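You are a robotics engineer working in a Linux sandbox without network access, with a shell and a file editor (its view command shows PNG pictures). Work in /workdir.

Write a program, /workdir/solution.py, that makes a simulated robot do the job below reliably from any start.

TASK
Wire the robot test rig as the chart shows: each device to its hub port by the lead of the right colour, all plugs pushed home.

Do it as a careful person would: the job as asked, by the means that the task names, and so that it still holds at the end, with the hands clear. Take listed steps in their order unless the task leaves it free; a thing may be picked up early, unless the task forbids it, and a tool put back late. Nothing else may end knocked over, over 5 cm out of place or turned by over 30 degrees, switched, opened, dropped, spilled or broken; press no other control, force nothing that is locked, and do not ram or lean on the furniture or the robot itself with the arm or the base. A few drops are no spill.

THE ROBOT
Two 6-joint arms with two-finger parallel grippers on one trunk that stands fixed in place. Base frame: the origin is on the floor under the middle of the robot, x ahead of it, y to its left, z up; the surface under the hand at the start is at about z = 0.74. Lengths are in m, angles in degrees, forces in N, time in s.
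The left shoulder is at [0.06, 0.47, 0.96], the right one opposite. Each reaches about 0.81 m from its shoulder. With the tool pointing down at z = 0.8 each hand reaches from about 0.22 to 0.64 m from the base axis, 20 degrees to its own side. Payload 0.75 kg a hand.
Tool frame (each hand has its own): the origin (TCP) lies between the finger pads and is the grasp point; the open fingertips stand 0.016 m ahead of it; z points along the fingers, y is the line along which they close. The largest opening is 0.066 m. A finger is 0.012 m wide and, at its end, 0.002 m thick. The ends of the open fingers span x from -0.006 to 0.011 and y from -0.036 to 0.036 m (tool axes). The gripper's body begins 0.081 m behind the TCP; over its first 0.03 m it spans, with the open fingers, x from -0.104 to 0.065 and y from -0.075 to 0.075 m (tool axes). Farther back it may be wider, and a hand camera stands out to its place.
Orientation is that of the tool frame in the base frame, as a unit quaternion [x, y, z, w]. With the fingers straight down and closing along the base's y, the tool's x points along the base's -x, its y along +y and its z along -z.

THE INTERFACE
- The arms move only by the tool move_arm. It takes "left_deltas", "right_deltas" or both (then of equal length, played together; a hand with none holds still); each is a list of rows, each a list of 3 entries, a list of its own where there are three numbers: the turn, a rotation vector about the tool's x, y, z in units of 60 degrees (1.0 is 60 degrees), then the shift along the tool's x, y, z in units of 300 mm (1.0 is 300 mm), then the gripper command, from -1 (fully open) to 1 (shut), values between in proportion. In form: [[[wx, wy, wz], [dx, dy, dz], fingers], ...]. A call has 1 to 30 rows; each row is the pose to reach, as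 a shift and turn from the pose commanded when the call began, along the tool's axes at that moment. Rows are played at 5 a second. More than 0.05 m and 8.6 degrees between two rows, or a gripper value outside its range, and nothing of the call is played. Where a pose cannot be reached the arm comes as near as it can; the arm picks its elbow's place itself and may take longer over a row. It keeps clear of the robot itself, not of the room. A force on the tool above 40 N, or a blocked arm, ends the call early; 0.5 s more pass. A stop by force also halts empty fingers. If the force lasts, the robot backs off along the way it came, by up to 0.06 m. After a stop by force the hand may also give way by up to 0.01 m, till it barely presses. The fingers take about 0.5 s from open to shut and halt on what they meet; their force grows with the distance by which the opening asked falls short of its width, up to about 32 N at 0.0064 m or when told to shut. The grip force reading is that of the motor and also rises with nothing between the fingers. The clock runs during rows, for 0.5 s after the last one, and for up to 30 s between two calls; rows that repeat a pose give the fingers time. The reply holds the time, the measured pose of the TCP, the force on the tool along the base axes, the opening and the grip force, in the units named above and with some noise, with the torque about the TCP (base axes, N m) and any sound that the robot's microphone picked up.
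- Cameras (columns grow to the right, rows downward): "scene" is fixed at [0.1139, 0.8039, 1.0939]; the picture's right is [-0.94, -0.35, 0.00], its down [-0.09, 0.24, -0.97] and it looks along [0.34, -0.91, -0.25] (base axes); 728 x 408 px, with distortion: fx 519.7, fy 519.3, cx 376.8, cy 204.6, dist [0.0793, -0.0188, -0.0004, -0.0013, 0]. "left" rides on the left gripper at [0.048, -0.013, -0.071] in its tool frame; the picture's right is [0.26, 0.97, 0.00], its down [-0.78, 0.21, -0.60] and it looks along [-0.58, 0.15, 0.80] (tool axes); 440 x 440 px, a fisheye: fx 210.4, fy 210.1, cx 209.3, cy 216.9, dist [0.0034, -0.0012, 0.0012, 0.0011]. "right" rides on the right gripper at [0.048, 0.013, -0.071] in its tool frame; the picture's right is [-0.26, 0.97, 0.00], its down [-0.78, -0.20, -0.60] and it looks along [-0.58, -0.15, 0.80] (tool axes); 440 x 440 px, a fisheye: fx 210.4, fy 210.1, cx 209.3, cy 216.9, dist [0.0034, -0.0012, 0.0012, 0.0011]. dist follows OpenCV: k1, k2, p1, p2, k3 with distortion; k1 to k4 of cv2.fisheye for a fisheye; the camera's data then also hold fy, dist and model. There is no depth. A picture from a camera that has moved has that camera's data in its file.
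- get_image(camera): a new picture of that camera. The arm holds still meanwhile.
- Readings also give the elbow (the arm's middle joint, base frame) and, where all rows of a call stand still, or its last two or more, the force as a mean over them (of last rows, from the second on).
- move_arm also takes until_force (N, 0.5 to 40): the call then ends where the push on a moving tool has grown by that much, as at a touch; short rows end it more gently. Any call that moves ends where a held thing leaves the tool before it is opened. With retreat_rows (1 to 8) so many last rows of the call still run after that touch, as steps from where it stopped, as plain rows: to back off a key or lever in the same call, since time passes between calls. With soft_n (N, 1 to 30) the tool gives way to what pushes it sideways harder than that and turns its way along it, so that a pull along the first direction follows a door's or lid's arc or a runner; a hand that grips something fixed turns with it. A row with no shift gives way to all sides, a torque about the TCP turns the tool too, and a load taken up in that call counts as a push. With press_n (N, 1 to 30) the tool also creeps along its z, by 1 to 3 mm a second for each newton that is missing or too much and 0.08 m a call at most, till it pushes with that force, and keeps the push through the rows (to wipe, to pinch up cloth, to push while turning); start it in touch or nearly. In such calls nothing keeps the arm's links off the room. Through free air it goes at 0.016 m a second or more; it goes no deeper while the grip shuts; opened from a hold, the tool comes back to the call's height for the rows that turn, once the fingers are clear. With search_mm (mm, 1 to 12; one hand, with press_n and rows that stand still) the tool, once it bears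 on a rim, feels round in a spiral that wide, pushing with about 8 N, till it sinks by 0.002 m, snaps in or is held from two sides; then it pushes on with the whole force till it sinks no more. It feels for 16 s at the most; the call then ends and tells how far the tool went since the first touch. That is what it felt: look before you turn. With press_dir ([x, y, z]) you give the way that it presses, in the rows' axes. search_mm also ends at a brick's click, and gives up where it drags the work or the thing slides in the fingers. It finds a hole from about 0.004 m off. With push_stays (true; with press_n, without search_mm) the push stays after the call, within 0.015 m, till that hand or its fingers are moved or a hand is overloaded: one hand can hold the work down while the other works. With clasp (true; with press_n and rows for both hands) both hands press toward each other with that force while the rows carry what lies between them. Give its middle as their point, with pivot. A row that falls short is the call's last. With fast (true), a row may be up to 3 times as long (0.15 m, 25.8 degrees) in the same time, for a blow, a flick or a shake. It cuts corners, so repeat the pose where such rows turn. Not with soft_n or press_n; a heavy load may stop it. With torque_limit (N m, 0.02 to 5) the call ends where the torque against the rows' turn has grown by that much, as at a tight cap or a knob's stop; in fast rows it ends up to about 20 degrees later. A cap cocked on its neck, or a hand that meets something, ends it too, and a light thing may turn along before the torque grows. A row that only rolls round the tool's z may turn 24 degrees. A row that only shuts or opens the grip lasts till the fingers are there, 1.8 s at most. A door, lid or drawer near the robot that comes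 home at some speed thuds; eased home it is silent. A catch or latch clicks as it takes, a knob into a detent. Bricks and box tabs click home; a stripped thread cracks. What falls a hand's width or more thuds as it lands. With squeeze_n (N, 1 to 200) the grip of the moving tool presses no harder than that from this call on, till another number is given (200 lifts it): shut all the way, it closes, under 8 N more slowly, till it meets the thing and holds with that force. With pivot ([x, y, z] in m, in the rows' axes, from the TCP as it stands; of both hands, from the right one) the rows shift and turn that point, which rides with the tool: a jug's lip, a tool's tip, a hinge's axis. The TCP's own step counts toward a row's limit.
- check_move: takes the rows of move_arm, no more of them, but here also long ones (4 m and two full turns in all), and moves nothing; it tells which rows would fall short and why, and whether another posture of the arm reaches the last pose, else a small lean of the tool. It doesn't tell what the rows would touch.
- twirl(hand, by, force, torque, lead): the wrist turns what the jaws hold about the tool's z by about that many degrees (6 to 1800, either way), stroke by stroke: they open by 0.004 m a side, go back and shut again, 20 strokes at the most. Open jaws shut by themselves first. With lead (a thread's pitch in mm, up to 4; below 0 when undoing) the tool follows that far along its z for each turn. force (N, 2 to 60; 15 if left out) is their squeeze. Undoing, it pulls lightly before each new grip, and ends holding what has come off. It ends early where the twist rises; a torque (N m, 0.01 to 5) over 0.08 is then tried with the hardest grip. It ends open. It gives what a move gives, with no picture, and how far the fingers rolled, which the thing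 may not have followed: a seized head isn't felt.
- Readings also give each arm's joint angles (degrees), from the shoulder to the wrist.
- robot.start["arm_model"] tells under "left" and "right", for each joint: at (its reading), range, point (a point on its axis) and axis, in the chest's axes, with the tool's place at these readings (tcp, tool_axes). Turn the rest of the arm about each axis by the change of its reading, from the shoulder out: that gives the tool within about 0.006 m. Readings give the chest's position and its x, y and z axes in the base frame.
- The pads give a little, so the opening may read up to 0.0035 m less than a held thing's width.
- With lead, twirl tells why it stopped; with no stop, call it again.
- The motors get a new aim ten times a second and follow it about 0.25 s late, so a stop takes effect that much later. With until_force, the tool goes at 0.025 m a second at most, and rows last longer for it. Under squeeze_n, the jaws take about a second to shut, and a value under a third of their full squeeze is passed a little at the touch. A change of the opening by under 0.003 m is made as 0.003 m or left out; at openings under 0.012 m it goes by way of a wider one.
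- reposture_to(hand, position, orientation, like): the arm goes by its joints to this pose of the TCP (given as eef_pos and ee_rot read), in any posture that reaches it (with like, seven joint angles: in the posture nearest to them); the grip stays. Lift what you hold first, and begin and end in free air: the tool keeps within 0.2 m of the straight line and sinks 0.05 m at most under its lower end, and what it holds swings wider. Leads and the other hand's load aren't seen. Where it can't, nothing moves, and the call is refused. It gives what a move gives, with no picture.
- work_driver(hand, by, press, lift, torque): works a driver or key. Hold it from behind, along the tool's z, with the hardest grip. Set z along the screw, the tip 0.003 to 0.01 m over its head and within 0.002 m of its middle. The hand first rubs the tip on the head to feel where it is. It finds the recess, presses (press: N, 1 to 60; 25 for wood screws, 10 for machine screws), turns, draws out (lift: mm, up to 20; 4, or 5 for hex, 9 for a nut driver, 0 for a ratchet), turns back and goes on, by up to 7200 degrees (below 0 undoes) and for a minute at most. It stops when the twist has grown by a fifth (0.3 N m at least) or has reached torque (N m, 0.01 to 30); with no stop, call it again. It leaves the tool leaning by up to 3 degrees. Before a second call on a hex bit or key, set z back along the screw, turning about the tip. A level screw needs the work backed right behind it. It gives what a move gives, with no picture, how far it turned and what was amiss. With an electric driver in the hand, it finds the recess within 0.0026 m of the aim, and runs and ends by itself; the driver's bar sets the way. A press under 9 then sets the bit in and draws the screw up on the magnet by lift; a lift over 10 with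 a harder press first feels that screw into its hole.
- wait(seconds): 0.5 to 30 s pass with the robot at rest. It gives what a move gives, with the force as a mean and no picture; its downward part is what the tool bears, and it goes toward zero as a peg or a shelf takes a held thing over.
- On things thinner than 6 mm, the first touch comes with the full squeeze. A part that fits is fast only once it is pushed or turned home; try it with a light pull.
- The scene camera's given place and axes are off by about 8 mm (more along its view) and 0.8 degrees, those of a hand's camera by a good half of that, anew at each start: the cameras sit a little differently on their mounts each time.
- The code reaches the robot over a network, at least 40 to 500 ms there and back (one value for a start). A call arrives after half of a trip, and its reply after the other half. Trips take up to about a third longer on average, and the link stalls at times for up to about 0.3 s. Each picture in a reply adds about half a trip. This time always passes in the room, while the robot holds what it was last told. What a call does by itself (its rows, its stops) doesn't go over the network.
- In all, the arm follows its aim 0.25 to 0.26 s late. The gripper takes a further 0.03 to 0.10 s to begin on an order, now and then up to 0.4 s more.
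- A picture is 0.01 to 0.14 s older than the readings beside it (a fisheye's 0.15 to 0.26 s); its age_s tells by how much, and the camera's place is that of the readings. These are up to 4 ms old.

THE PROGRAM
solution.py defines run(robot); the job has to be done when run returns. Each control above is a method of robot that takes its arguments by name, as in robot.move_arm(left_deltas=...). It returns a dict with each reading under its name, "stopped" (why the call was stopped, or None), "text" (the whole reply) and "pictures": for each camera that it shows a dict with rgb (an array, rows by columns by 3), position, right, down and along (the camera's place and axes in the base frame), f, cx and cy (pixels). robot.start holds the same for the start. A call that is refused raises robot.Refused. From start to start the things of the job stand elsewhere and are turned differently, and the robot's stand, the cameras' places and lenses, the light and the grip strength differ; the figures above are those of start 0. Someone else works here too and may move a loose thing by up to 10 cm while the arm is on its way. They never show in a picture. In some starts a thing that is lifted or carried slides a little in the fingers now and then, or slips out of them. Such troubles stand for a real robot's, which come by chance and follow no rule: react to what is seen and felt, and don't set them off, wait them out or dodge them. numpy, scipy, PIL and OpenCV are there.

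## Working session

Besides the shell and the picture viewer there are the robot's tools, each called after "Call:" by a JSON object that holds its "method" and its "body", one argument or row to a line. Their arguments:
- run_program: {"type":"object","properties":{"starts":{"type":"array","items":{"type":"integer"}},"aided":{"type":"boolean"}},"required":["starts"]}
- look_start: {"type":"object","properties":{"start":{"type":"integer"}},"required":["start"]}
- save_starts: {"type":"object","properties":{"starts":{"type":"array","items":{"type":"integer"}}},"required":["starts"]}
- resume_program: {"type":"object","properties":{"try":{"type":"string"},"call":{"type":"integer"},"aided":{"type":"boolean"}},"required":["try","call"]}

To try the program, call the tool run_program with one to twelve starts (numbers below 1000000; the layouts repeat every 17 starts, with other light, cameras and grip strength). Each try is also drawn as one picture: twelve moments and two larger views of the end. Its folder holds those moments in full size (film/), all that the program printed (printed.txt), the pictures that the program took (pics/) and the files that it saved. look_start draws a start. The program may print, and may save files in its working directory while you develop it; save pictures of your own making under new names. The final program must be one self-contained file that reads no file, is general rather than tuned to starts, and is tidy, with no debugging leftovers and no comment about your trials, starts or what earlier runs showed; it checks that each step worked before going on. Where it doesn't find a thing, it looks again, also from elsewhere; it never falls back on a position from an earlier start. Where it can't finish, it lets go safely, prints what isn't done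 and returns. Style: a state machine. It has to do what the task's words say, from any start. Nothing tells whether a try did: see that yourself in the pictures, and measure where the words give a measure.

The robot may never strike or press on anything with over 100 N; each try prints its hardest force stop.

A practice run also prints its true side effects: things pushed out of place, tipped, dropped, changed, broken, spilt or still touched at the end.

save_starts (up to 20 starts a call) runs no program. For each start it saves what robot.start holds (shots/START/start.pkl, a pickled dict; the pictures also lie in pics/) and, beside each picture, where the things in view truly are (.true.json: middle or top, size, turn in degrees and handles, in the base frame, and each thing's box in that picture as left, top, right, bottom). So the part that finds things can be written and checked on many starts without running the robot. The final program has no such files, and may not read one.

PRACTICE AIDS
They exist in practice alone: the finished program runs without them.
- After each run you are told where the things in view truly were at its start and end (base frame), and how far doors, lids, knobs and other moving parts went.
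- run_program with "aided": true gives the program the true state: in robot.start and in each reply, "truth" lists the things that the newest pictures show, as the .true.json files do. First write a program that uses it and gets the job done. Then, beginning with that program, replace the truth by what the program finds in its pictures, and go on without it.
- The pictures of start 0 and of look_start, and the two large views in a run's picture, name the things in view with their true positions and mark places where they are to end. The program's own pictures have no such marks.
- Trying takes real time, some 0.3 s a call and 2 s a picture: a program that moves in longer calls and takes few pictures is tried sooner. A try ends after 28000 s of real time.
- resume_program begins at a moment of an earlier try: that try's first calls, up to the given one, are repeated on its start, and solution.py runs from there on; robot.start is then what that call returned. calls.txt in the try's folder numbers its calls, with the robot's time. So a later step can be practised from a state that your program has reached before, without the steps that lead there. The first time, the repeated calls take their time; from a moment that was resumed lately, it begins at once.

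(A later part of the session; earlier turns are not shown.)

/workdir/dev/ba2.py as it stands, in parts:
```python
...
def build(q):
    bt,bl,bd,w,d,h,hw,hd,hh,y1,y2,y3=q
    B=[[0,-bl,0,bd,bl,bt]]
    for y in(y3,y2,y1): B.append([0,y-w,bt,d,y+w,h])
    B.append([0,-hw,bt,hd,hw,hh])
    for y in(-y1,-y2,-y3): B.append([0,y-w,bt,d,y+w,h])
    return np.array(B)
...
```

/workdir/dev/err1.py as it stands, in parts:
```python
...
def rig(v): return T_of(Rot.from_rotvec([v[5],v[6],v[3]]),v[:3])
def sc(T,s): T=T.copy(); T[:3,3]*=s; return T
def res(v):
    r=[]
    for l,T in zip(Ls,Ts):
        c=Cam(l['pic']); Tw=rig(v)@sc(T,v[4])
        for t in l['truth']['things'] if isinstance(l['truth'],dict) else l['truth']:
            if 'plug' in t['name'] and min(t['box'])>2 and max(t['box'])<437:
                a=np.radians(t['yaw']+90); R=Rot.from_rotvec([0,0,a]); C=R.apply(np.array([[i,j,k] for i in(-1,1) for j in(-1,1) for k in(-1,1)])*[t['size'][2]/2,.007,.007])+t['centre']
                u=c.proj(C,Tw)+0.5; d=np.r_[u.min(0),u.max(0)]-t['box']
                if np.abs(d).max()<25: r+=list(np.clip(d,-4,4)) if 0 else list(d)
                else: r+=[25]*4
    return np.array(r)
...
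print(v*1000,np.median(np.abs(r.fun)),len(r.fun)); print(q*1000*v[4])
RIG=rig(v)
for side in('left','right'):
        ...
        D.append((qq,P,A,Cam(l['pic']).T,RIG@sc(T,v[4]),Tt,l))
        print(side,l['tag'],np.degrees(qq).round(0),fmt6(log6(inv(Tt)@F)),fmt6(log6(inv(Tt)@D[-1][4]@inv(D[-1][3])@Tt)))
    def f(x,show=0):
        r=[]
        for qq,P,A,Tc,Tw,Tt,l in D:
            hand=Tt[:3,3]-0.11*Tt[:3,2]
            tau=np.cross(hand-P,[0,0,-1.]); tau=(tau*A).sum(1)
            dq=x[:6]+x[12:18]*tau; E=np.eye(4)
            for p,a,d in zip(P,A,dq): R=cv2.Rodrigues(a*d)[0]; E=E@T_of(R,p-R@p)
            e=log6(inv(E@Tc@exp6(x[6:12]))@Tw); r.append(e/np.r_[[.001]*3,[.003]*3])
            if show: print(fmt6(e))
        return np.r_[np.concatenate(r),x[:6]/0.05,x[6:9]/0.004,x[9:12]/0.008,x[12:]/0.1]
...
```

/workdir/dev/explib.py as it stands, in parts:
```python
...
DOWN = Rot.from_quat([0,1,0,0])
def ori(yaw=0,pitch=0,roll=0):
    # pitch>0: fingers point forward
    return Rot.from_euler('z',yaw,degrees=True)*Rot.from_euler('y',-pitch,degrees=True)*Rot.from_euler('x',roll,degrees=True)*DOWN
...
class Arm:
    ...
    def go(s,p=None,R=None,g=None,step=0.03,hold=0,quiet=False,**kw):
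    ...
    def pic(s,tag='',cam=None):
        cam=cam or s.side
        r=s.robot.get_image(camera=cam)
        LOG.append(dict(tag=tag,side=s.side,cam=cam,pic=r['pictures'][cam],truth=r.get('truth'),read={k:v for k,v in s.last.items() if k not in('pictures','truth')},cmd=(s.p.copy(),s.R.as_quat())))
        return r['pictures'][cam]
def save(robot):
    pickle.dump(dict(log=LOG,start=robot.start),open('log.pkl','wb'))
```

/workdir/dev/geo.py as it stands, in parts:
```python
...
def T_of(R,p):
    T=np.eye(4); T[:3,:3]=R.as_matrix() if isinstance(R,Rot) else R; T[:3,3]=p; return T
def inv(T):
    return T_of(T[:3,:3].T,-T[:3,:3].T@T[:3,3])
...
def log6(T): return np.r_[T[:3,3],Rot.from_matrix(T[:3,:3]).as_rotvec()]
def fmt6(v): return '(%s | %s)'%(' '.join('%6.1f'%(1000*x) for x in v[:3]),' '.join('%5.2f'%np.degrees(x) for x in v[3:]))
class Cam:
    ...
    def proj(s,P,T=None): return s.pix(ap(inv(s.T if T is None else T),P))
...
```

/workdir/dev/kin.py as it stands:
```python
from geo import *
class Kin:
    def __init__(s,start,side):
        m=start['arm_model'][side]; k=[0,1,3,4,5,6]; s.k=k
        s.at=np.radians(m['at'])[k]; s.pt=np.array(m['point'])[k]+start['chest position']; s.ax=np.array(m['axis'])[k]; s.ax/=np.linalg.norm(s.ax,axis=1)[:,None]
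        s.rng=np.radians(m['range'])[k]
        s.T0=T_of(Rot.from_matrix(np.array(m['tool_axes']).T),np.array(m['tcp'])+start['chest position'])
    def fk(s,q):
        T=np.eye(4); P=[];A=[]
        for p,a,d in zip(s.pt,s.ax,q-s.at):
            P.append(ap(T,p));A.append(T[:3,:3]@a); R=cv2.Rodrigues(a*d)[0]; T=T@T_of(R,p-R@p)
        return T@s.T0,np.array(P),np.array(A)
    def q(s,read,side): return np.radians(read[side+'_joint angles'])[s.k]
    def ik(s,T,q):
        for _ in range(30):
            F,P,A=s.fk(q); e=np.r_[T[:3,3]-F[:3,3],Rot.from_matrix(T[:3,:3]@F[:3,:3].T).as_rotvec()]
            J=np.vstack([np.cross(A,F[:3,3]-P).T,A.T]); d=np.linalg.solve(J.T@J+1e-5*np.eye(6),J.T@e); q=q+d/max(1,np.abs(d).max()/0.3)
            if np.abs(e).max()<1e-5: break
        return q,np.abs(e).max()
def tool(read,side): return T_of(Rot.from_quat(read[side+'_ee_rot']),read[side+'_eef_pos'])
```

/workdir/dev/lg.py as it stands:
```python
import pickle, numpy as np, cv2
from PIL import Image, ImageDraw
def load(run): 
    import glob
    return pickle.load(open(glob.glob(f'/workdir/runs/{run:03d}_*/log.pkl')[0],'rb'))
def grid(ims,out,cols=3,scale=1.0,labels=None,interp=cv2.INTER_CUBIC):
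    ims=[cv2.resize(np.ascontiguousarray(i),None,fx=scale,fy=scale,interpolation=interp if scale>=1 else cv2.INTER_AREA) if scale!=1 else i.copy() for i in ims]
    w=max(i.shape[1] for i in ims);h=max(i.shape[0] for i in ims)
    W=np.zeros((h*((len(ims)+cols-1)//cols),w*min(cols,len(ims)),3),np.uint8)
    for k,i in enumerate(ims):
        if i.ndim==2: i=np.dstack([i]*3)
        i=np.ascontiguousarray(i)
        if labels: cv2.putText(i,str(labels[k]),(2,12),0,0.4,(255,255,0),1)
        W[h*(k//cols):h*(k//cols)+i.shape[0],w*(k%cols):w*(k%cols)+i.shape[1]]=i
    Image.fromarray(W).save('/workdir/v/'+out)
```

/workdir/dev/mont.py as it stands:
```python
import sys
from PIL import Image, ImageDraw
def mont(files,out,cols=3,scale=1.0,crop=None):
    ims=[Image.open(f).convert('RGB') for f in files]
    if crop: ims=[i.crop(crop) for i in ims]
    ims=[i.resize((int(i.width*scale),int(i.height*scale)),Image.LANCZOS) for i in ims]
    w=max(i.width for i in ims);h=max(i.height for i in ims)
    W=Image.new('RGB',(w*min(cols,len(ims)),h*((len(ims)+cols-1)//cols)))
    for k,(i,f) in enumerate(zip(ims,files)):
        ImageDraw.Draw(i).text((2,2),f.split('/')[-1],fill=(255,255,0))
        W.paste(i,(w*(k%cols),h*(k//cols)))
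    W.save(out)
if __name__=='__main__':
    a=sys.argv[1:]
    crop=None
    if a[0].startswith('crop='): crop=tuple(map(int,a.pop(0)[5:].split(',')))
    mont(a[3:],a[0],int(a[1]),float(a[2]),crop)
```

View /workdir/v/a.png

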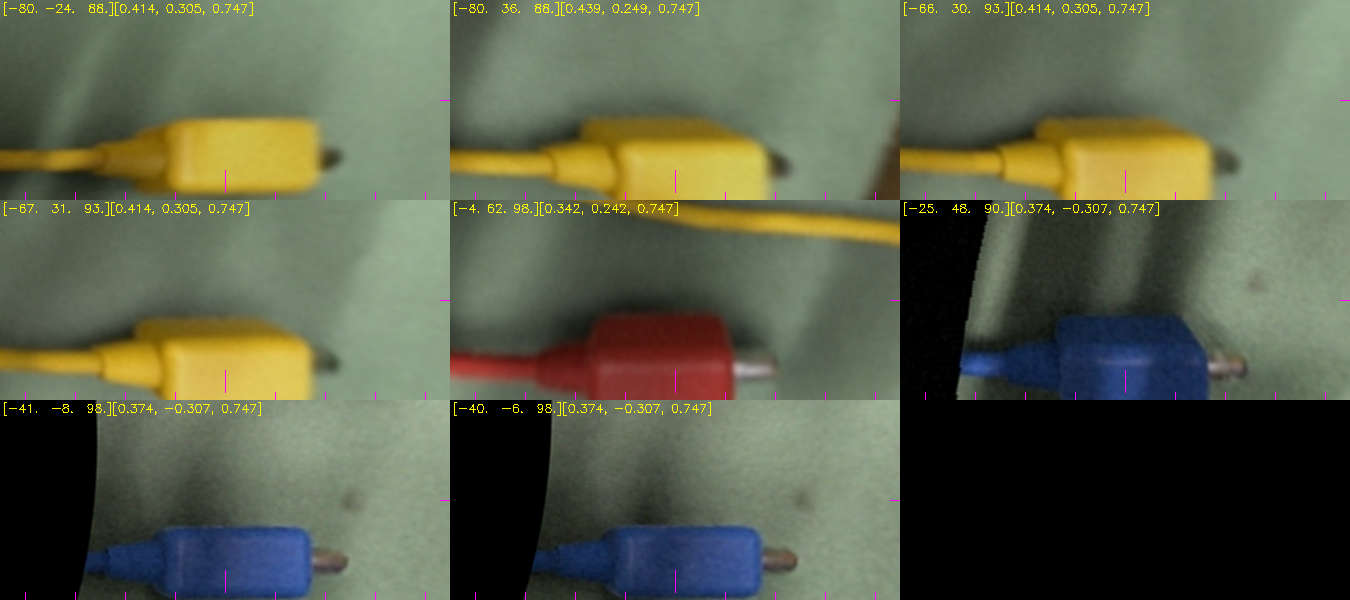

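```bash
cd /workdir/dev; python3 - <<'EOF'
import re
s=open('err1.py').read()
a=s.index('def res(v)'); b=s.index('RIG=rig(v)')
s=s[:a]+"v=np.array([0.487,-0.001,0.74,0,0.985,0,0])\n"+s[b:]
s=s.replace("print(side,l['tag'],np.degrees(qq)","0 and print(side,l['tag'],np.degrees(qq)").replace("if show: print(fmt6(e))","if show: print(np.degrees(qq).round(0),fmt6(log6(inv(Tt)@Tw@inv(Tc)@Tt)),fmt6(e))")
open('err1.py','w').write(s)
EOF
python3 err1.py
cat > face.py <<'EOF'
from kin import *
from lg import *
Ls,Ts,q,X=pickle.load(open('ba1.pkl','rb')); _,masks=pickle.load(open('ba0.pkl','rb'))
import ba,ba2
B=ba2.build(q)*0.985
def sc(T,s): T=T.copy(); T[:3,3]*=s; return T
ys=np.arange(390,-390,-.2);zs=np.arange(75,-2,-.2)
g=np.stack([0*ys[None]+0*zs[:,None],ys[None]+0*zs[:,None],zs[:,None]+0*ys[None]],-1)/1000
acc=0;W=0
for l,T in zip(Ls,Ts):
    c=Cam(l['pic']);T=sc(T,.985); uv=c.proj(g,T).astype(np.float32); d=g-T[:3,3]; r=np.linalg.norm(d,axis=-1)
    w=(d[...,0]/r**3)**2*cv2.remap(masks[l['cam']].astype(np.uint8),uv,None,0)*(l['cam']=='right')
    acc=acc+w[...,None]*cv2.remap(c.rgb,uv,None,cv2.INTER_CUBIC); W=W+w
im=(acc/(W[...,None]+1e-9)); 
for y in(335,255,175,100,60,20):
  for s in(1,-1):
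    G=im.mean(-1); j=int((390-s*y)/.2); i=int((75-36)/.2); p=G[i-40:i+40,j-40:j+40]
    best=None
    yy,xx=np.mgrid[-20:21,-20:21]; rr=np.hypot(xx,yy)*.2; R=2.8 if y not in(175,20) else 1.9
    k=np.where(rr<R-.5,-1.,0); k2=np.where(abs(rr-R-.5)<.5,1.,0); k=k/abs(k.sum())+k2/k2.sum()
    f=cv2.filter2D(p,-1,k); a,b=np.unravel_index(f[20:60,20:60].argmax(),(40,40)); print(s*y,'y %.1f z %.1f'%(ys[j-20+b],zs[i-20+a]),round(f[20+a,20+b],1))
im=np.clip(im*1.6,0,255).astype(np.uint8)
grid([im[:,1300:2600],im[:,2600:]],'a.png',1,1)
EOF
python3 face.py
```

```text
[45.  7. 97.  0. 77. 45.] (   3.7    2.7   -2.4 | -1.49 -0.14 -0.62) (   1.0    0.3    0.5 | -0.27  0.19  0.04)
[ 30.   3. 128. -34.  26.  58.] (   3.7   -0.6   -2.4 | -0.94  0.28  0.14) (  -0.6    0.2    0.1 | -0.02  0.02  0.20)
[ 50.  19. 105. -36.  41.  74.] (   3.1    0.0   -3.2 | -0.82 -0.15 -0.14) (   0.2    0.3    0.2 |  0.02  0.01  0.05)
[ 61.  43.  63. -30.  62.  73.] (   2.6   -0.0   -4.4 | -0.79 -0.35 -0.53) (  -0.3    0.4    0.5 |  0.02  0.07 -0.04)
[ 63.  58.  50. -36.  61.  78.] (   2.7   -0.7   -4.9 | -0.70 -0.41 -0.52) (  -0.4   -0.1    0.1 |  0.03  0.05  0.01)
[ 59.  45.  79. -43.  47.  87.] (   3.1   -1.7   -4.7 | -0.56 -0.34 -0.27) (  -0.7   -0.1   -0.7 |  0.12 -0.03  0.02)
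[ 54.  35.  99. -51.  37.  94.] (   3.1   -1.5   -3.8 | -0.48 -0.29 -0.11) (  -0.2   -0.1   -0.6 |  0.14 -0.08  0.02)
[ 47.  27. 115. -63.  28. 101.] (   3.1   -1.9   -3.2 | -0.47 -0.25  0.01) (  -0.4   -0.3   -0.7 |  0.14 -0.09  0.05)
[ 37.  20. 127. -79.  21. 110.] (   3.1   -2.1   -2.4 | -0.53 -0.29  0.11) (  -0.4   -0.9   -0.7 |  0.05 -0.05  0.12)
[ 26.  16. 132. -17.   2.  18.] (   5.4   -3.4   -1.1 | -0.44  0.68  0.55) (  -1.2   -1.2    0.2 | -0.18 -0.17  0.43)
[ 26.  16. 132. -11.   3.  12.] (   5.4   -3.3   -1.3 | -0.44  0.75  0.10) (  -1.4   -0.9    0.2 | -0.14  0.14  0.11)
[  29.   15.  134.   65.   24. -104.] (   2.2   -3.9   -0.9 |  0.72  0.21 -0.31) (  -0.2    0.1    0.7 | -0.18  0.17 -0.31)
[ 65.  13. 135. 112. -21. -76.] (   3.3   -4.9   -3.8 |  0.93  0.28 -0.26) (   0.3    1.6   -0.8 |  0.25  0.04 -0.32)
[  55.   22.   95.  173.  -48. -167.] (   0.2   -0.1   -3.2 | -0.35 -0.75 -0.22) (   1.8    0.7   -0.0 | -0.00 -0.14 -0.15)
[  47.   22.   95.  175.  -47. -175.] (   0.5   -0.0   -2.3 | -0.53 -0.64 -0.22) (   1.3   -0.1    0.4 |  0.02 -0.06 -0.12)
[  47.   22.   96.  175.  -47. -175.] (   0.4   -0.2   -2.4 | -0.57 -0.63 -0.20) (   1.1    0.0    0.4 |  0.02 -0.04 -0.08)
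off [ 0.31  0.46 -0.29 -0.87  0.68  1.02] mount (   0.1   -1.2   -4.1 |  0.16  0.20  0.11) sag deg/m [-0.   -0.93  0.61  0.9  -0.07 -0.11]
[45.  6. 98.  0. 76. 44.] (   3.9    9.4   -1.2 | -1.69 -2.05 -1.32) (   0.1    0.6    0.4 |  0.24  0.27  0.30)
[ 30.   4. 128. -34.  26.  59.] (   7.0   12.6   -7.6 | -2.45 -1.51 -1.75) (  -1.1    0.4   -0.9 | -0.17 -0.06 -0.12)
[ 50.  19. 105. -36.  41.  74.] (   8.9   13.1   -7.2 | -2.71 -0.85 -1.70) (  -0.1   -0.1   -0.2 | -0.03 -0.03 -0.01)
[ 61.  43.  63. -30.  62.  73.] (   8.6   12.8   -7.0 | -2.66 -1.12 -1.56) (  -1.4    0.3    0.2 | -0.06  0.07  0.17)
[ 63.  58.  51. -36.  60.  78.] (   9.1   13.1   -8.0 | -2.73 -0.79 -1.57) (  -1.9    0.8    0.3 | -0.03 -0.03  0.15)
[ 60.  45.  79. -43.  46.  86.] (  10.7   13.4   -8.2 | -2.87 -0.30 -1.68) (  -0.8   -0.1    0.0 |  0.01 -0.02  0.08)
[ 54.  34. 100. -51.  36.  93.] (  11.8   13.3   -8.4 | -2.92  0.14 -1.75) (  -0.6   -0.4   -0.1 |  0.01 -0.04  0.01)
[ 47.  26. 115. -62.  28.  99.] (  13.2   13.5   -8.9 | -2.92  0.60 -1.78) (  -0.4   -0.4   -0.5 |  0.05 -0.08 -0.07)
[ 37.  20. 128. -78.  20. 109.] (  14.9   13.3   -9.1 | -2.87  1.14 -1.81) (  -0.9   -0.2   -0.5 |  0.02 -0.07 -0.12)
[ 26.  16. 132.  -3.   3.   3.] (   1.4   11.0   -7.2 | -0.75 -2.56 -2.32) (  -1.2   -0.2   -0.5 | -0.04  0.52 -0.41)
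[ 26.  16. 132.   0.   3.   2.] (   1.7   10.6   -7.0 | -0.64 -2.55 -1.64) (  -0.4   -0.3   -0.4 | -0.06  0.09  0.11)
[  29.   14.  133.   65.   24. -104.] (   8.3    6.6   -3.7 |  2.15  1.21 -1.57) (   0.7   -0.1    0.3 |  0.02 -0.17 -0.22)
[ 66.  12. 135. 114. -21. -78.] (   7.6   -2.3   -6.7 |  2.69 -0.61 -1.75) (   4.1   -0.4    0.5 | -0.08 -0.11 -0.04)
[  55.   22.   95.  173.  -48. -167.] (  19.9    8.2   -3.9 |  0.87  3.11 -1.55) (   1.4    0.1    0.5 |  0.04 -0.01  0.09)
[  47.   22.   95.  175.  -47. -175.] (  19.7   10.8   -4.1 |  0.59  3.26 -1.48) (   1.9    0.0    0.2 |  0.01 -0.19  0.03)
[  46.   22.   96.  175.  -47. -175.] (  20.0   10.1   -3.7 |  0.52  3.28 -1.50) (   0.9   -0.3    0.4 |  0.04 -0.15  0.04)
off [ 0.97 -1.46  1.73 -0.57 -2.85 -0.22] mount (   3.2   -1.8   -4.2 | -0.16  0.07 -0.02) sag deg/m [ 0.    1.34 -0.82  2.67 -0.37  0.09]
335 y 336.4 z 38.6 3.8
-335 y -335.2 z 37.4 20.2
255 y 255.2 z 37.6 17.6
-255 y -254.8 z 37.8 33.8
175 y 175.2 z 37.6 37.0
-175 y -175.0 z 37.6 53.2
100 y 100.2 z 37.4 22.4
-100 y -100.0 z 37.8 27.2
60 y 60.0 z 37.8 32.5
-60 y -60.0 z 37.6 25.7
20 y 20.2 z 37.6 33.3
-20 y -20.0 z 37.8 32.8
```

View /workdir/v/a.png

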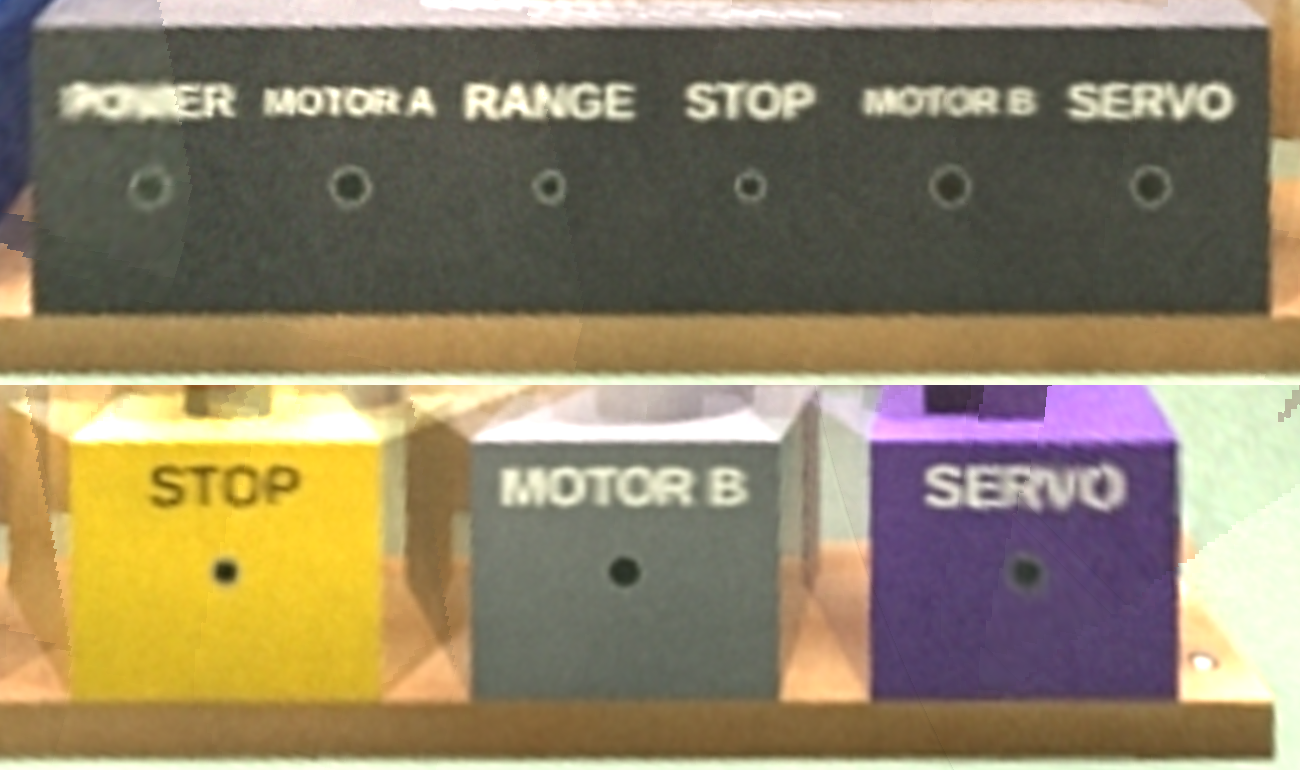

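```bash
cd /workdir
cat > solution.py <<'EOF'
import sys; sys.path.insert(0,'/workdir/dev')
from explib import *
def settle(A,p,R,n=4):
    for i in range(n):
        e=np.array(p)-A.last[A.side+'_eef_pos']; w=R*Rot.from_quat(A.last[A.side+'_ee_rot']).inv()
        A.go(A.p+e,w*A.R,hold=1)
def run(robot):
    L=Arm(robot,'left'); R=Arm(robot,'right')
    R.go([0.3,-0.4,1.0],DOWN,quiet=True)
    A=L
    A.go([0.33,0.45,0.86],ori(0,0),hold=2,quiet=True)
    for g in(-1,-0.5,0,0.5,1):
        A.go(g=g,hold=4,quiet=True); A.pic('fingers')
    for pitch,(p,yaw) in ((0,((0.437,0.248),23)),(20,((0.412,0.304),24))):
        O=ori(yaw,pitch); t=np.r_[p,0.747]-O.apply([0,0,0.009])
        A.go(t+[0,0,0.07],O,g=0,hold=2); A.pic('above')
        A.go(t+[0,0,0.02],O,hold=2); settle(A,t+[0,0,0.02],O); A.pic('near')
        A.go(A.p-[0,0,0.019],hold=2); settle(A,t+[0,0,0.001],O,2); A.pic('at')
        A.go(g=1,hold=4); A.pic('grip')
        A.go(A.p+[0,0,0.031],hold=2); A.pic('lift')
        O=ori(0,pitch); t=np.r_[0.45,0.254 if pitch==0 else 0.334,0.778]-O.apply([0,0,0.009])
        A.go(t,O,hold=2); settle(A,t,O,3); A.pic('front'); A.pic('scene','scene')
        A.go(A.p+[-0.04,0.0,-0.028],hold=2); A.go(g=0,hold=3); A.go(A.p+[0,0,0.07])
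    save(robot)
EOF
```

```text
(no output)
```

Call:
{"method": "run_program", "body": {
  "starts": [0]
}}

```text
start 0: the program ran to its end; ended at 73 s after 62 calls; force stops 0; side effects: none; picture: runs/006_start0/film.png
truly, at the start (base frame, m): red lead middle [0.261, 0.168, 0.744]; red plug middle [0.342, 0.242, 0.747], turned -62.0 degrees; red plug middle [0.367, 0.186, 0.747], turned -65.0 degrees; yellow lead middle [0.331, 0.235, 0.743]; yellow plug middle [0.414, 0.305, 0.747], turned -66.0 degrees; yellow plug middle [0.439, 0.249, 0.747], turned -67.0 degrees; white lead middle [0.261, 0.042, 0.744]; white plug middle [0.345, 0.111, 0.747], turned -66.0 degrees; white plug middle [0.372, 0.056, 0.747], turned -70.0 degrees; orange lead middle [0.261, -0.036, 0.743]; orange plug middle [0.371, -0.054, 0.747], turned -116.0 degrees; orange plug middle [0.344, -0.11, 0.747], turned -116.0 degrees; blue lead middle [0.284, -0.368, 0.743]; blue plug middle [0.374, -0.307, 0.747], turned -73.0 degrees; blue plug middle [0.393, -0.367, 0.747], turned -73.0 degrees; black lead middle [0.28, -0.184, 0.743]
truly, at the end (base frame, m): red lead middle [0.258, 0.172, 0.743]; red plug middle [0.338, 0.245, 0.747], turned -68.0 degrees; red plug middle [0.367, 0.186, 0.747], turned -65.0 degrees; yellow lead middle [0.33, 0.271, 0.743]; yellow plug middle [0.421, 0.334, 0.747], turned -78.0 degrees; yellow plug middle [0.441, 0.253, 0.747], turned -73.0 degrees; white lead middle [0.261, 0.042, 0.744]; white plug middle [0.345, 0.111, 0.747], turned -66.0 degrees; white plug middle [0.372, 0.056, 0.747], turned -70.0 degrees; orange lead middle [0.261, -0.036, 0.743]; orange plug middle [0.371, -0.054, 0.747], turned -116.0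 degrees; orange plug middle [0.344, -0.11, 0.747], turned -116.0 degrees; blue lead middle [0.284, -0.368, 0.743]; blue plug middle [0.374, -0.307, 0.747], turned -73.0 degrees; blue plug middle [0.393, -0.367, 0.747], turned -73.0 degrees; black lead middle [0.28, -0.184, 0.743]
 rot [0.58 1.83 0.12] F [1.0, -1.3, -2.0] w 0.013  t 38.8
go left [0.4565 0.2515 0.7994] err [ -5.1   2.3 -10.1] rot [0.57 1.49 0.  ] F [1.2, -0.7, -1.3] w 0.013  t 39.9
go left [0.4165 0.2515 0.7714] err [-1.7 -0.5 -9.2] rot [0.46 1.15 0.12] F [4.0, -2.6, -2.5] w 0.013  t 42.1
go left [0.4165 0.2515 0.7714] err [-2.2 -0.1 -8.6] rot [0.34 0.92 0.12] F [4.1, -3.0, -2.4] w 0.033  t 43.8
go left [0.4165 0.2515 0.8414] err [ -5.2   1.5 -13.8] rot [0.69 1.38 0.12] F [-1.5, 0.9, -2.7] w 0.033  t 45.1
go left [0.4092 0.3027 0.8255] err [ 0.2  0.2 -5.8] rot [0.02 0.92 0.08] F [4.0, -2.6, -1.2] w 0.033  t 47.2
go left [0.4092 0.3027 0.7755] err [ 3.9 -3.9  5.7] rot [-0.84 -0.68  0.1 ] F [0.0, 0.0, 2.2] w 0.033  t 49.1
go left [0.4053 0.3067 0.7697] err [ 5.5 -4.9  6.1] rot [-0.93 -0.96  0.22] F [1.1, -1.2, 1.8] w 0.033  t 50.2
go left [0.4037 0.3076 0.7694] err [ 3.8 -3.4  4.4] rot [-0.58 -0.88  0.06] F [1.3, -0.9, 0.2] w 0.033  t 51.4
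go left [0.4054 0.3062 0.771 ] err [ 0.4 -2.3  2. ] rot [-0.32 -0.37 -0.07] F [-1.2, 0.9, 1.2] w 0.033  t 52.5
go left [0.4087 0.305  0.7735] err [-3.   0.1 -0.6] rot [-0.15  0.61 -0.21] F [-2.6, 1.3, 0.4] w 0.033  t 53.6
go left [0.4087 0.305  0.7545] err [-0.9 -0.3  5.1] rot [-0.41  0.19 -0.26] F [-3.5, 1.7, 2.3] w 0.033  t 55.3
go left [0.4101 0.3031 0.7513] err [-1.   1.4  6.3] rot [-0.44  0.16 -0.12] F [-8.1, 5.4, 10.1] w 0.0321  t 56.5
go left [0.4102 0.3013 0.7502] err [-0.7  2.8  7.3] rot [-0.27  0.17  0.17] F [-10.6, 7.9, 13.2] w 0.0317  t 57.6
go left [0.4102 0.3013 0.7502] err [ 1.7 -0.7  7.3] rot [-0.52 -0.37  0.22] F [-4.2, 2.7, 5.9] w 0.013  t 59.8
go left [0.4102 0.3013 0.7812] err [-3.2  0.6 -8. ] rot [0.22 1.1  0.29] F [1.6, -0.2, -3.8] w 0.013  t 61.7
go left [0.4469 0.334  0.7865] err [-4.6 -0.8 -6.5] rot [0.21 1.   0.15] F [2.7, -1.8, -2.3] w 0.013  t 63.9
go left [0.4515 0.3348 0.7929] err [-7.6 -0.  -9.4] rot [ 0.16  1.89 -0.21] F [-0.2, 0.6, -3.8] w 0.013  t 65.1
go left [0.4546 0.334  0.7959] err [-7.7  1.6 -9.7] rot [ 0.46  1.74 -0.03] F [-0.6, 0.3, -2.1] w 0.013  t 66.2
go left [0.4546 0.3324 0.7961] err [-6.7  1.6 -9.2] rot [0.27 1.46 0.39] F [-0.6, 0.6, -3.7] w 0.0128  t 67.3
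go left [0.4146 0.3324 0.7681] err [ 0.5 -0.6 -0.9] rot [-0.02  0.18  0.11] F [1.6, -1.7, -1.9] w 0.0128  t 69.5
go left [0.4146 0.3324 0.7681] err [-0.8 -1.1 -1.2] rot [-0.4   0.53  0.27] F [1.8, -1.1, -2.1] w 0.0328  t 71.2
go left [0.4146 0.3324 0.8381] err [-3.5  0.3 -8.1] rot [0.18 1.57 0.26] F [-0.4, 0.6, -3.5] w 0.0328  t 72.5
```

```bash
cd /workdir/dev; head -22 ../runs/006_start0/printed.txt; python3 -c "
from lg import *
L=load(6)['log']
print([(i,l['tag']) for i,l in enumerate(L)])
ix=[6,8,10,13,15,17]
grid([L[i]['pic']['rgb'][60:330,70:340] for i in ix],'a.png',3,1.9,ix)
"
```

```text
go left [0.437 0.248 0.826] err [-1.   1.7  3. ] rot [-0.43 -0.2  -0.16] F [-5.5, 3.6, 0.6] w 0.033  t 19.5
go left [0.437 0.248 0.776] err [ 4.  -3.   6.6] rot [-0.78 -0.74 -0.16] F [1.6, -0.4, 2.1] w 0.033  t 21.3
go left [0.433  0.251  0.7694] err [ 3.1 -2.9  6.3] rot [-0.74 -0.39  0.16] F [0.4, 1.3, 1.2] w 0.033  t 22.5
go left [0.4339 0.2509 0.7697] err [ 3.  -3.2  5.7] rot [-0.76 -0.27  0.12] F [1.2, -0.4, 1.9] w 0.033  t 23.6
go left [0.434  0.2512 0.7703] err [ 2.6 -3.3  4.8] rot [-0.79 -0.16  0.07] F [1.4, -0.6, 2.1] w 0.033  t 24.8
go left [0.4344 0.2513 0.7712] err [ 2.4 -2.3  2.7] rot [-0.63 -0.36  0.03] F [2.4, -1.8, -1.1] w 0.033  t 26.0
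go left [0.4344 0.2513 0.7522] err [ 2.6 -2.2  5.8] rot [-0.63 -0.36  0.03] F [0.3, 0.0, 1.7] w 0.033  t 27.6
go left [0.4344 0.2502 0.7512] err [ 2.3 -1.3  5.9] rot [-0.47 -0.56 -0.01] F [0.0, -0.1, 2.5] w 0.033  t 28.8
go left [0.4347 0.2493 0.7511] err [ 0.7 -0.3  5.1] rot [-0.27 -0.41  0.17] F [-4.2, 4.0, 2.4] w 0.033  t 29.9
go left [0.4347 0.2493 0.7511] err [ 0.9 -1.7  5. ] rot [-0.27 -0.41  0.17] F [-2.7, 2.0, 1.4] w 0.013  t 32.4
go left [0.4347 0.2493 0.7821] err [ -5.7   1.9 -14.1] rot [0.87 1.46 0.19] F [-0.5, 0.4, -2.6] w 0.013  t 34.2
go left [0.45  0.254 0.787] err [ -6.5   0.8 -10.7] rot [0.46 1.26 0.11] F [-2.6, 0.7, -2.8] w 0.013  t 36.5
go left [0.4565 0.2532 0.7977] err [ -7.8   1.9 -14.5] rot [0.57 1.95 0.23] F [-1.2, 0.4, -1.8] w 0.013  t 37.6
go left [0.4578 0.2521 0.8015] err [ -6.5   2.5 -12.4] rot [0.58 1.83 0.12] F [1.0, -1.3, -2.0] w 0.013  t 38.8
go left [0.4565 0.2515 0.7994] err [ -5.1   2.3 -10.1] rot [0.57 1.49 0.  ] F [1.2, -0.7, -1.3] w 0.013  t 39.9
go left [0.4165 0.2515 0.7714] err [-1.7 -0.5 -9.2] rot [0.46 1.15 0.12] F [4.0, -2.6, -2.5] w 0.013  t 42.1
go left [0.4165 0.2515 0.7714] err [-2.2 -0.1 -8.6] rot [0.34 0.92 0.12] F [4.1, -3.0, -2.4] w 0.033  t 43.8
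go left [0.4165 0.2515 0.8414] err [ -5.2   1.5 -13.8] rot [0.69 1.38 0.12] F [-1.5, 0.9, -2.7] w 0.033  t 45.1
go left [0.4092 0.3027 0.8255] err [ 0.2  0.2 -5.8] rot [0.02 0.92 0.08] F [4.0, -2.6, -1.2] w 0.033  t 47.2
go left [0.4092 0.3027 0.7755] err [ 3.9 -3.9  5.7] rot [-0.84 -0.68  0.1 ] F [0.0, 0.0, 2.2] w 0.033  t 49.1
go left [0.4053 0.3067 0.7697] err [ 5.5 -4.9  6.1] rot [-0.93 -0.96  0.22] F [1.1, -1.2, 1.8] w 0.033  t 50.2
go left [0.4037 0.3076 0.7694] err [ 3.8 -3.4  4.4] rot [-0.58 -0.88  0.06] F [1.3, -0.9, 0.2] w 0.033  t 51.4
[(0, 'fingers'), (1, 'fingers'), (2, 'fingers'), (3, 'fingers'), (4, 'fingers'), (5, 'above'), (6, 'near'), (7, 'at'), (8, 'grip'), (9, 'lift'), (10, 'front'), (11, 'scene'), (12, 'above'), (13, 'near'), (14, 'at'), (15, 'grip'), (16, 'lift'), (17, 'front'), (18, 'scene')]
```

View /workdir/v/a.png

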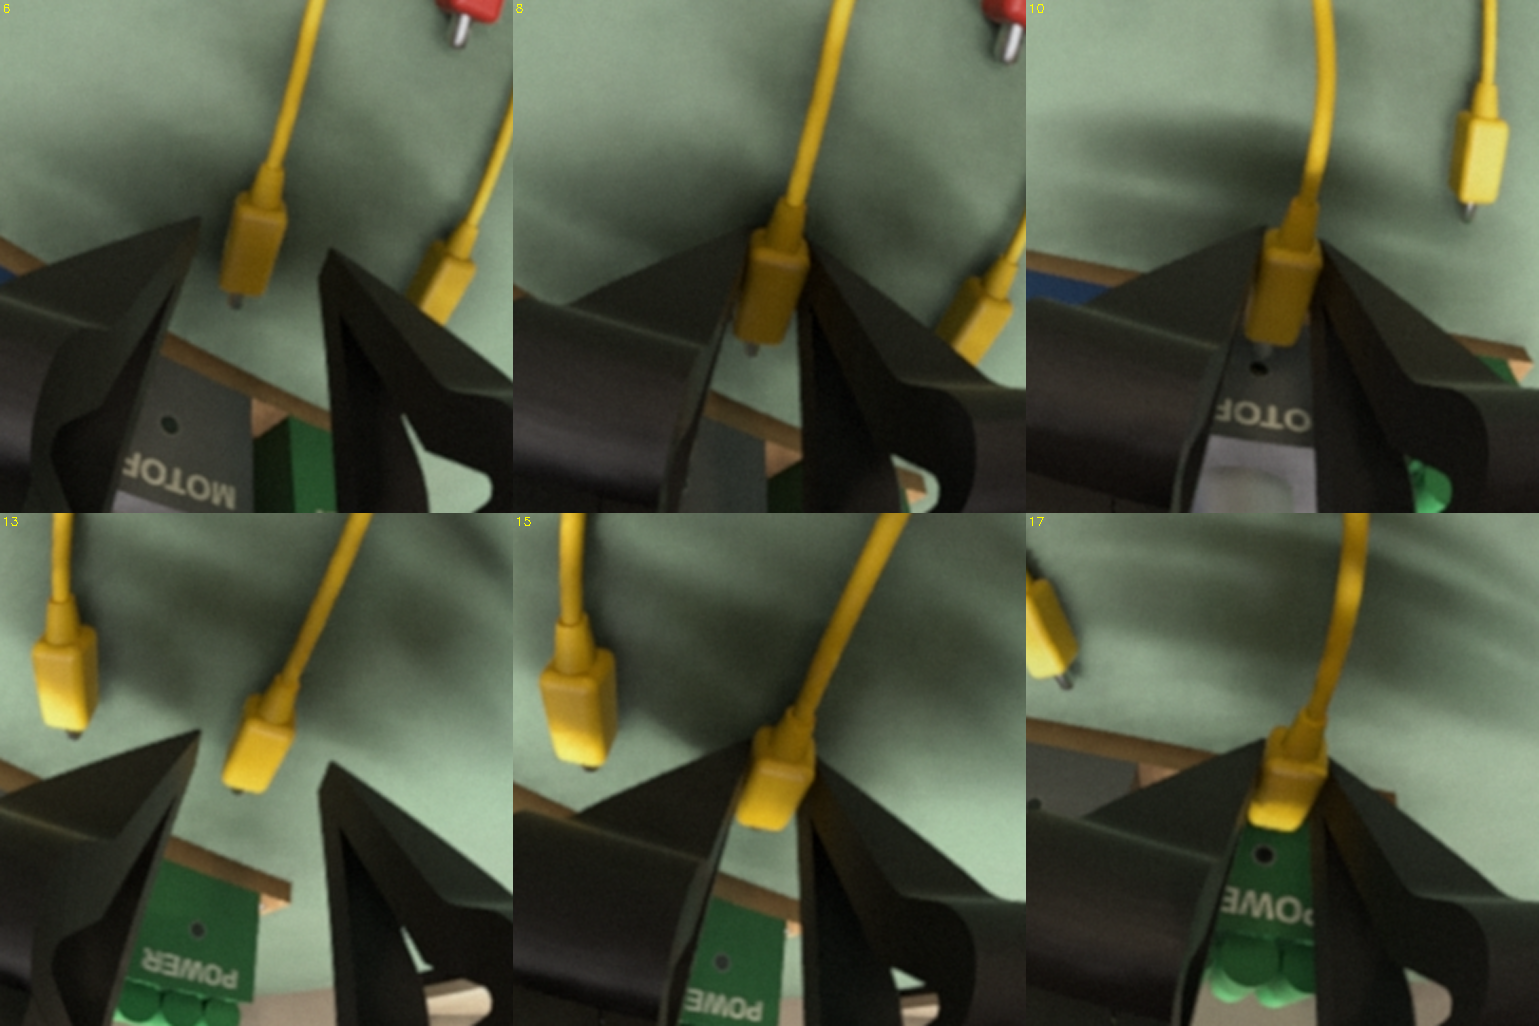

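```bash
cd /workdir; cat > solution.py <<'EOF'
import sys; sys.path.insert(0,'/workdir/dev')
from explib import *
from kin import *
def run(robot):
    L=Arm(robot,'left'); R=Arm(robot,'right'); rng=np.random.default_rng(0); D=[]
    for A,B,s in((L,R,1),(R,L,-1)):
        K=Kin(robot.start,A.side)
        B.go([0.3,-s*0.4,1.0],DOWN,quiet=True)
        def rec(tag): D.append((A.side,tag,T_of(A.R,A.p),dict(A.last)))
        for p in ([0.40,s*0.3,0.83],[0.42,s*0.02,0.83]):
            A.go(p,ori(0,0),hold=1,quiet=True); rec('go')
            q0,_=K.ik(T_of(A.R,A.p),K.q(A.last,A.side))
            if s==1:
                for w in(0.5,1,2,5): A.last=robot.wait(seconds=w); rec('wait')
                for a in list(np.arange(0.25,2.01,0.25))+list(np.arange(1.75,-2.01,-0.25))+list(np.arange(-1.75,0.1,0.25)):
                    T=K.fk(q0+np.radians(a)*np.array([1,1,-1,1,1,1]))[0]; A.go(T[:3,3],Rot.from_matrix(T[:3,:3]),quiet=True); rec('ramp')
            for i in range(20):
                T=K.fk(q0+np.radians(rng.uniform(-2.5,2.5,6)))[0]; A.go(T[:3,3],Rot.from_matrix(T[:3,:3]),quiet=True,step=0.01); rec('rand')
    pickle.dump(dict(D=D,start=robot.start),open('log.pkl','wb'))
EOF
cat > dev/fr.py <<'EOF'
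from kin import *
from lg import *
import sys
np.set_printoptions(precision=2,suppress=True,linewidth=220,floatmode='fixed',sign=' ')
d=load(int(sys.argv[1])); K={s:Kin(d['start'],s) for s in('left','right')}; prev=None
for i,(s,tag,T,r) in enumerate(d['D']):
    k=K[s]; q0=k.q(r,s); q,_=k.ik(tool(r,s),q0); qc,_=k.ik(T,q0)
    if tag=='go': base=qc; print(s,np.degrees(q0),np.degrees(q-q0)); prev=q
    if i<int(sys.argv[2]) or i>int(sys.argv[3]): prev=q; continue
    print(tag,'%.1f'%r['t'],'cmd',np.degrees(qc-base),'dq',np.degrees(q-prev),'e',np.degrees(qc-q),r[s+'_contact_force']); prev=q
EOF
```

```text
(no output)
```

Call:
{"method": "run_program", "body": {
  "starts": [0]
}}

```text
start 0: the program ran to its end; ended at 219 s after 158 calls; force stops 0; side effects: none; picture: runs/007_start0/film.png
truly, at the start (base frame, m): red lead middle [0.261, 0.168, 0.744]; red plug middle [0.342, 0.242, 0.747], turned -62.0 degrees; red plug middle [0.367, 0.186, 0.747], turned -65.0 degrees; yellow lead middle [0.331, 0.235, 0.743]; yellow plug middle [0.414, 0.305, 0.747], turned -66.0 degrees; yellow plug middle [0.439, 0.249, 0.747], turned -67.0 degrees; white lead middle [0.261, 0.042, 0.744]; white plug middle [0.345, 0.111, 0.747], turned -66.0 degrees; white plug middle [0.372, 0.056, 0.747], turned -70.0 degrees; orange lead middle [0.261, -0.036, 0.743]; orange plug middle [0.371, -0.054, 0.747], turned -116.0 degrees; orange plug middle [0.344, -0.11, 0.747], turned -116.0 degrees; blue lead middle [0.284, -0.368, 0.743]; blue plug middle [0.374, -0.307, 0.747], turned -73.0 degrees; blue plug middle [0.393, -0.367, 0.747], turned -73.0 degrees; black lead middle [0.28, -0.184, 0.743]
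truly, at the end (base frame, m): red lead middle [0.261, 0.168, 0.744]; red plug middle [0.342, 0.242, 0.747], turned -62.0 degrees; red plug middle [0.367, 0.186, 0.747], turned -65.0 degrees; yellow lead middle [0.331, 0.235, 0.743]; yellow plug middle [0.414, 0.305, 0.747], turned -66.0 degrees; yellow plug middle [0.439, 0.249, 0.747], turned -67.0 degrees; white lead middle [0.261, 0.042, 0.744]; white plug middle [0.345, 0.111, 0.747], turned -66.0 degrees; white plug middle [0.372, 0.056, 0.747], turned -70.0 degrees; orange lead middle [0.261, -0.036, 0.743]; orange plug middle [0.371, -0.054, 0.747], turned -116.0 degrees; orange plug middle [0.344, -0.11, 0.747], turned -116.0 degrees; blue lead middle [0.284, -0.368, 0.743]; blue plug middle [0.374, -0.307, 0.747], turned -73.0 degrees; blue plug middle [0.393, -0.367, 0.747], turned -73.0 degrees; black lead middle [0.28, -0.184, 0.743]
```

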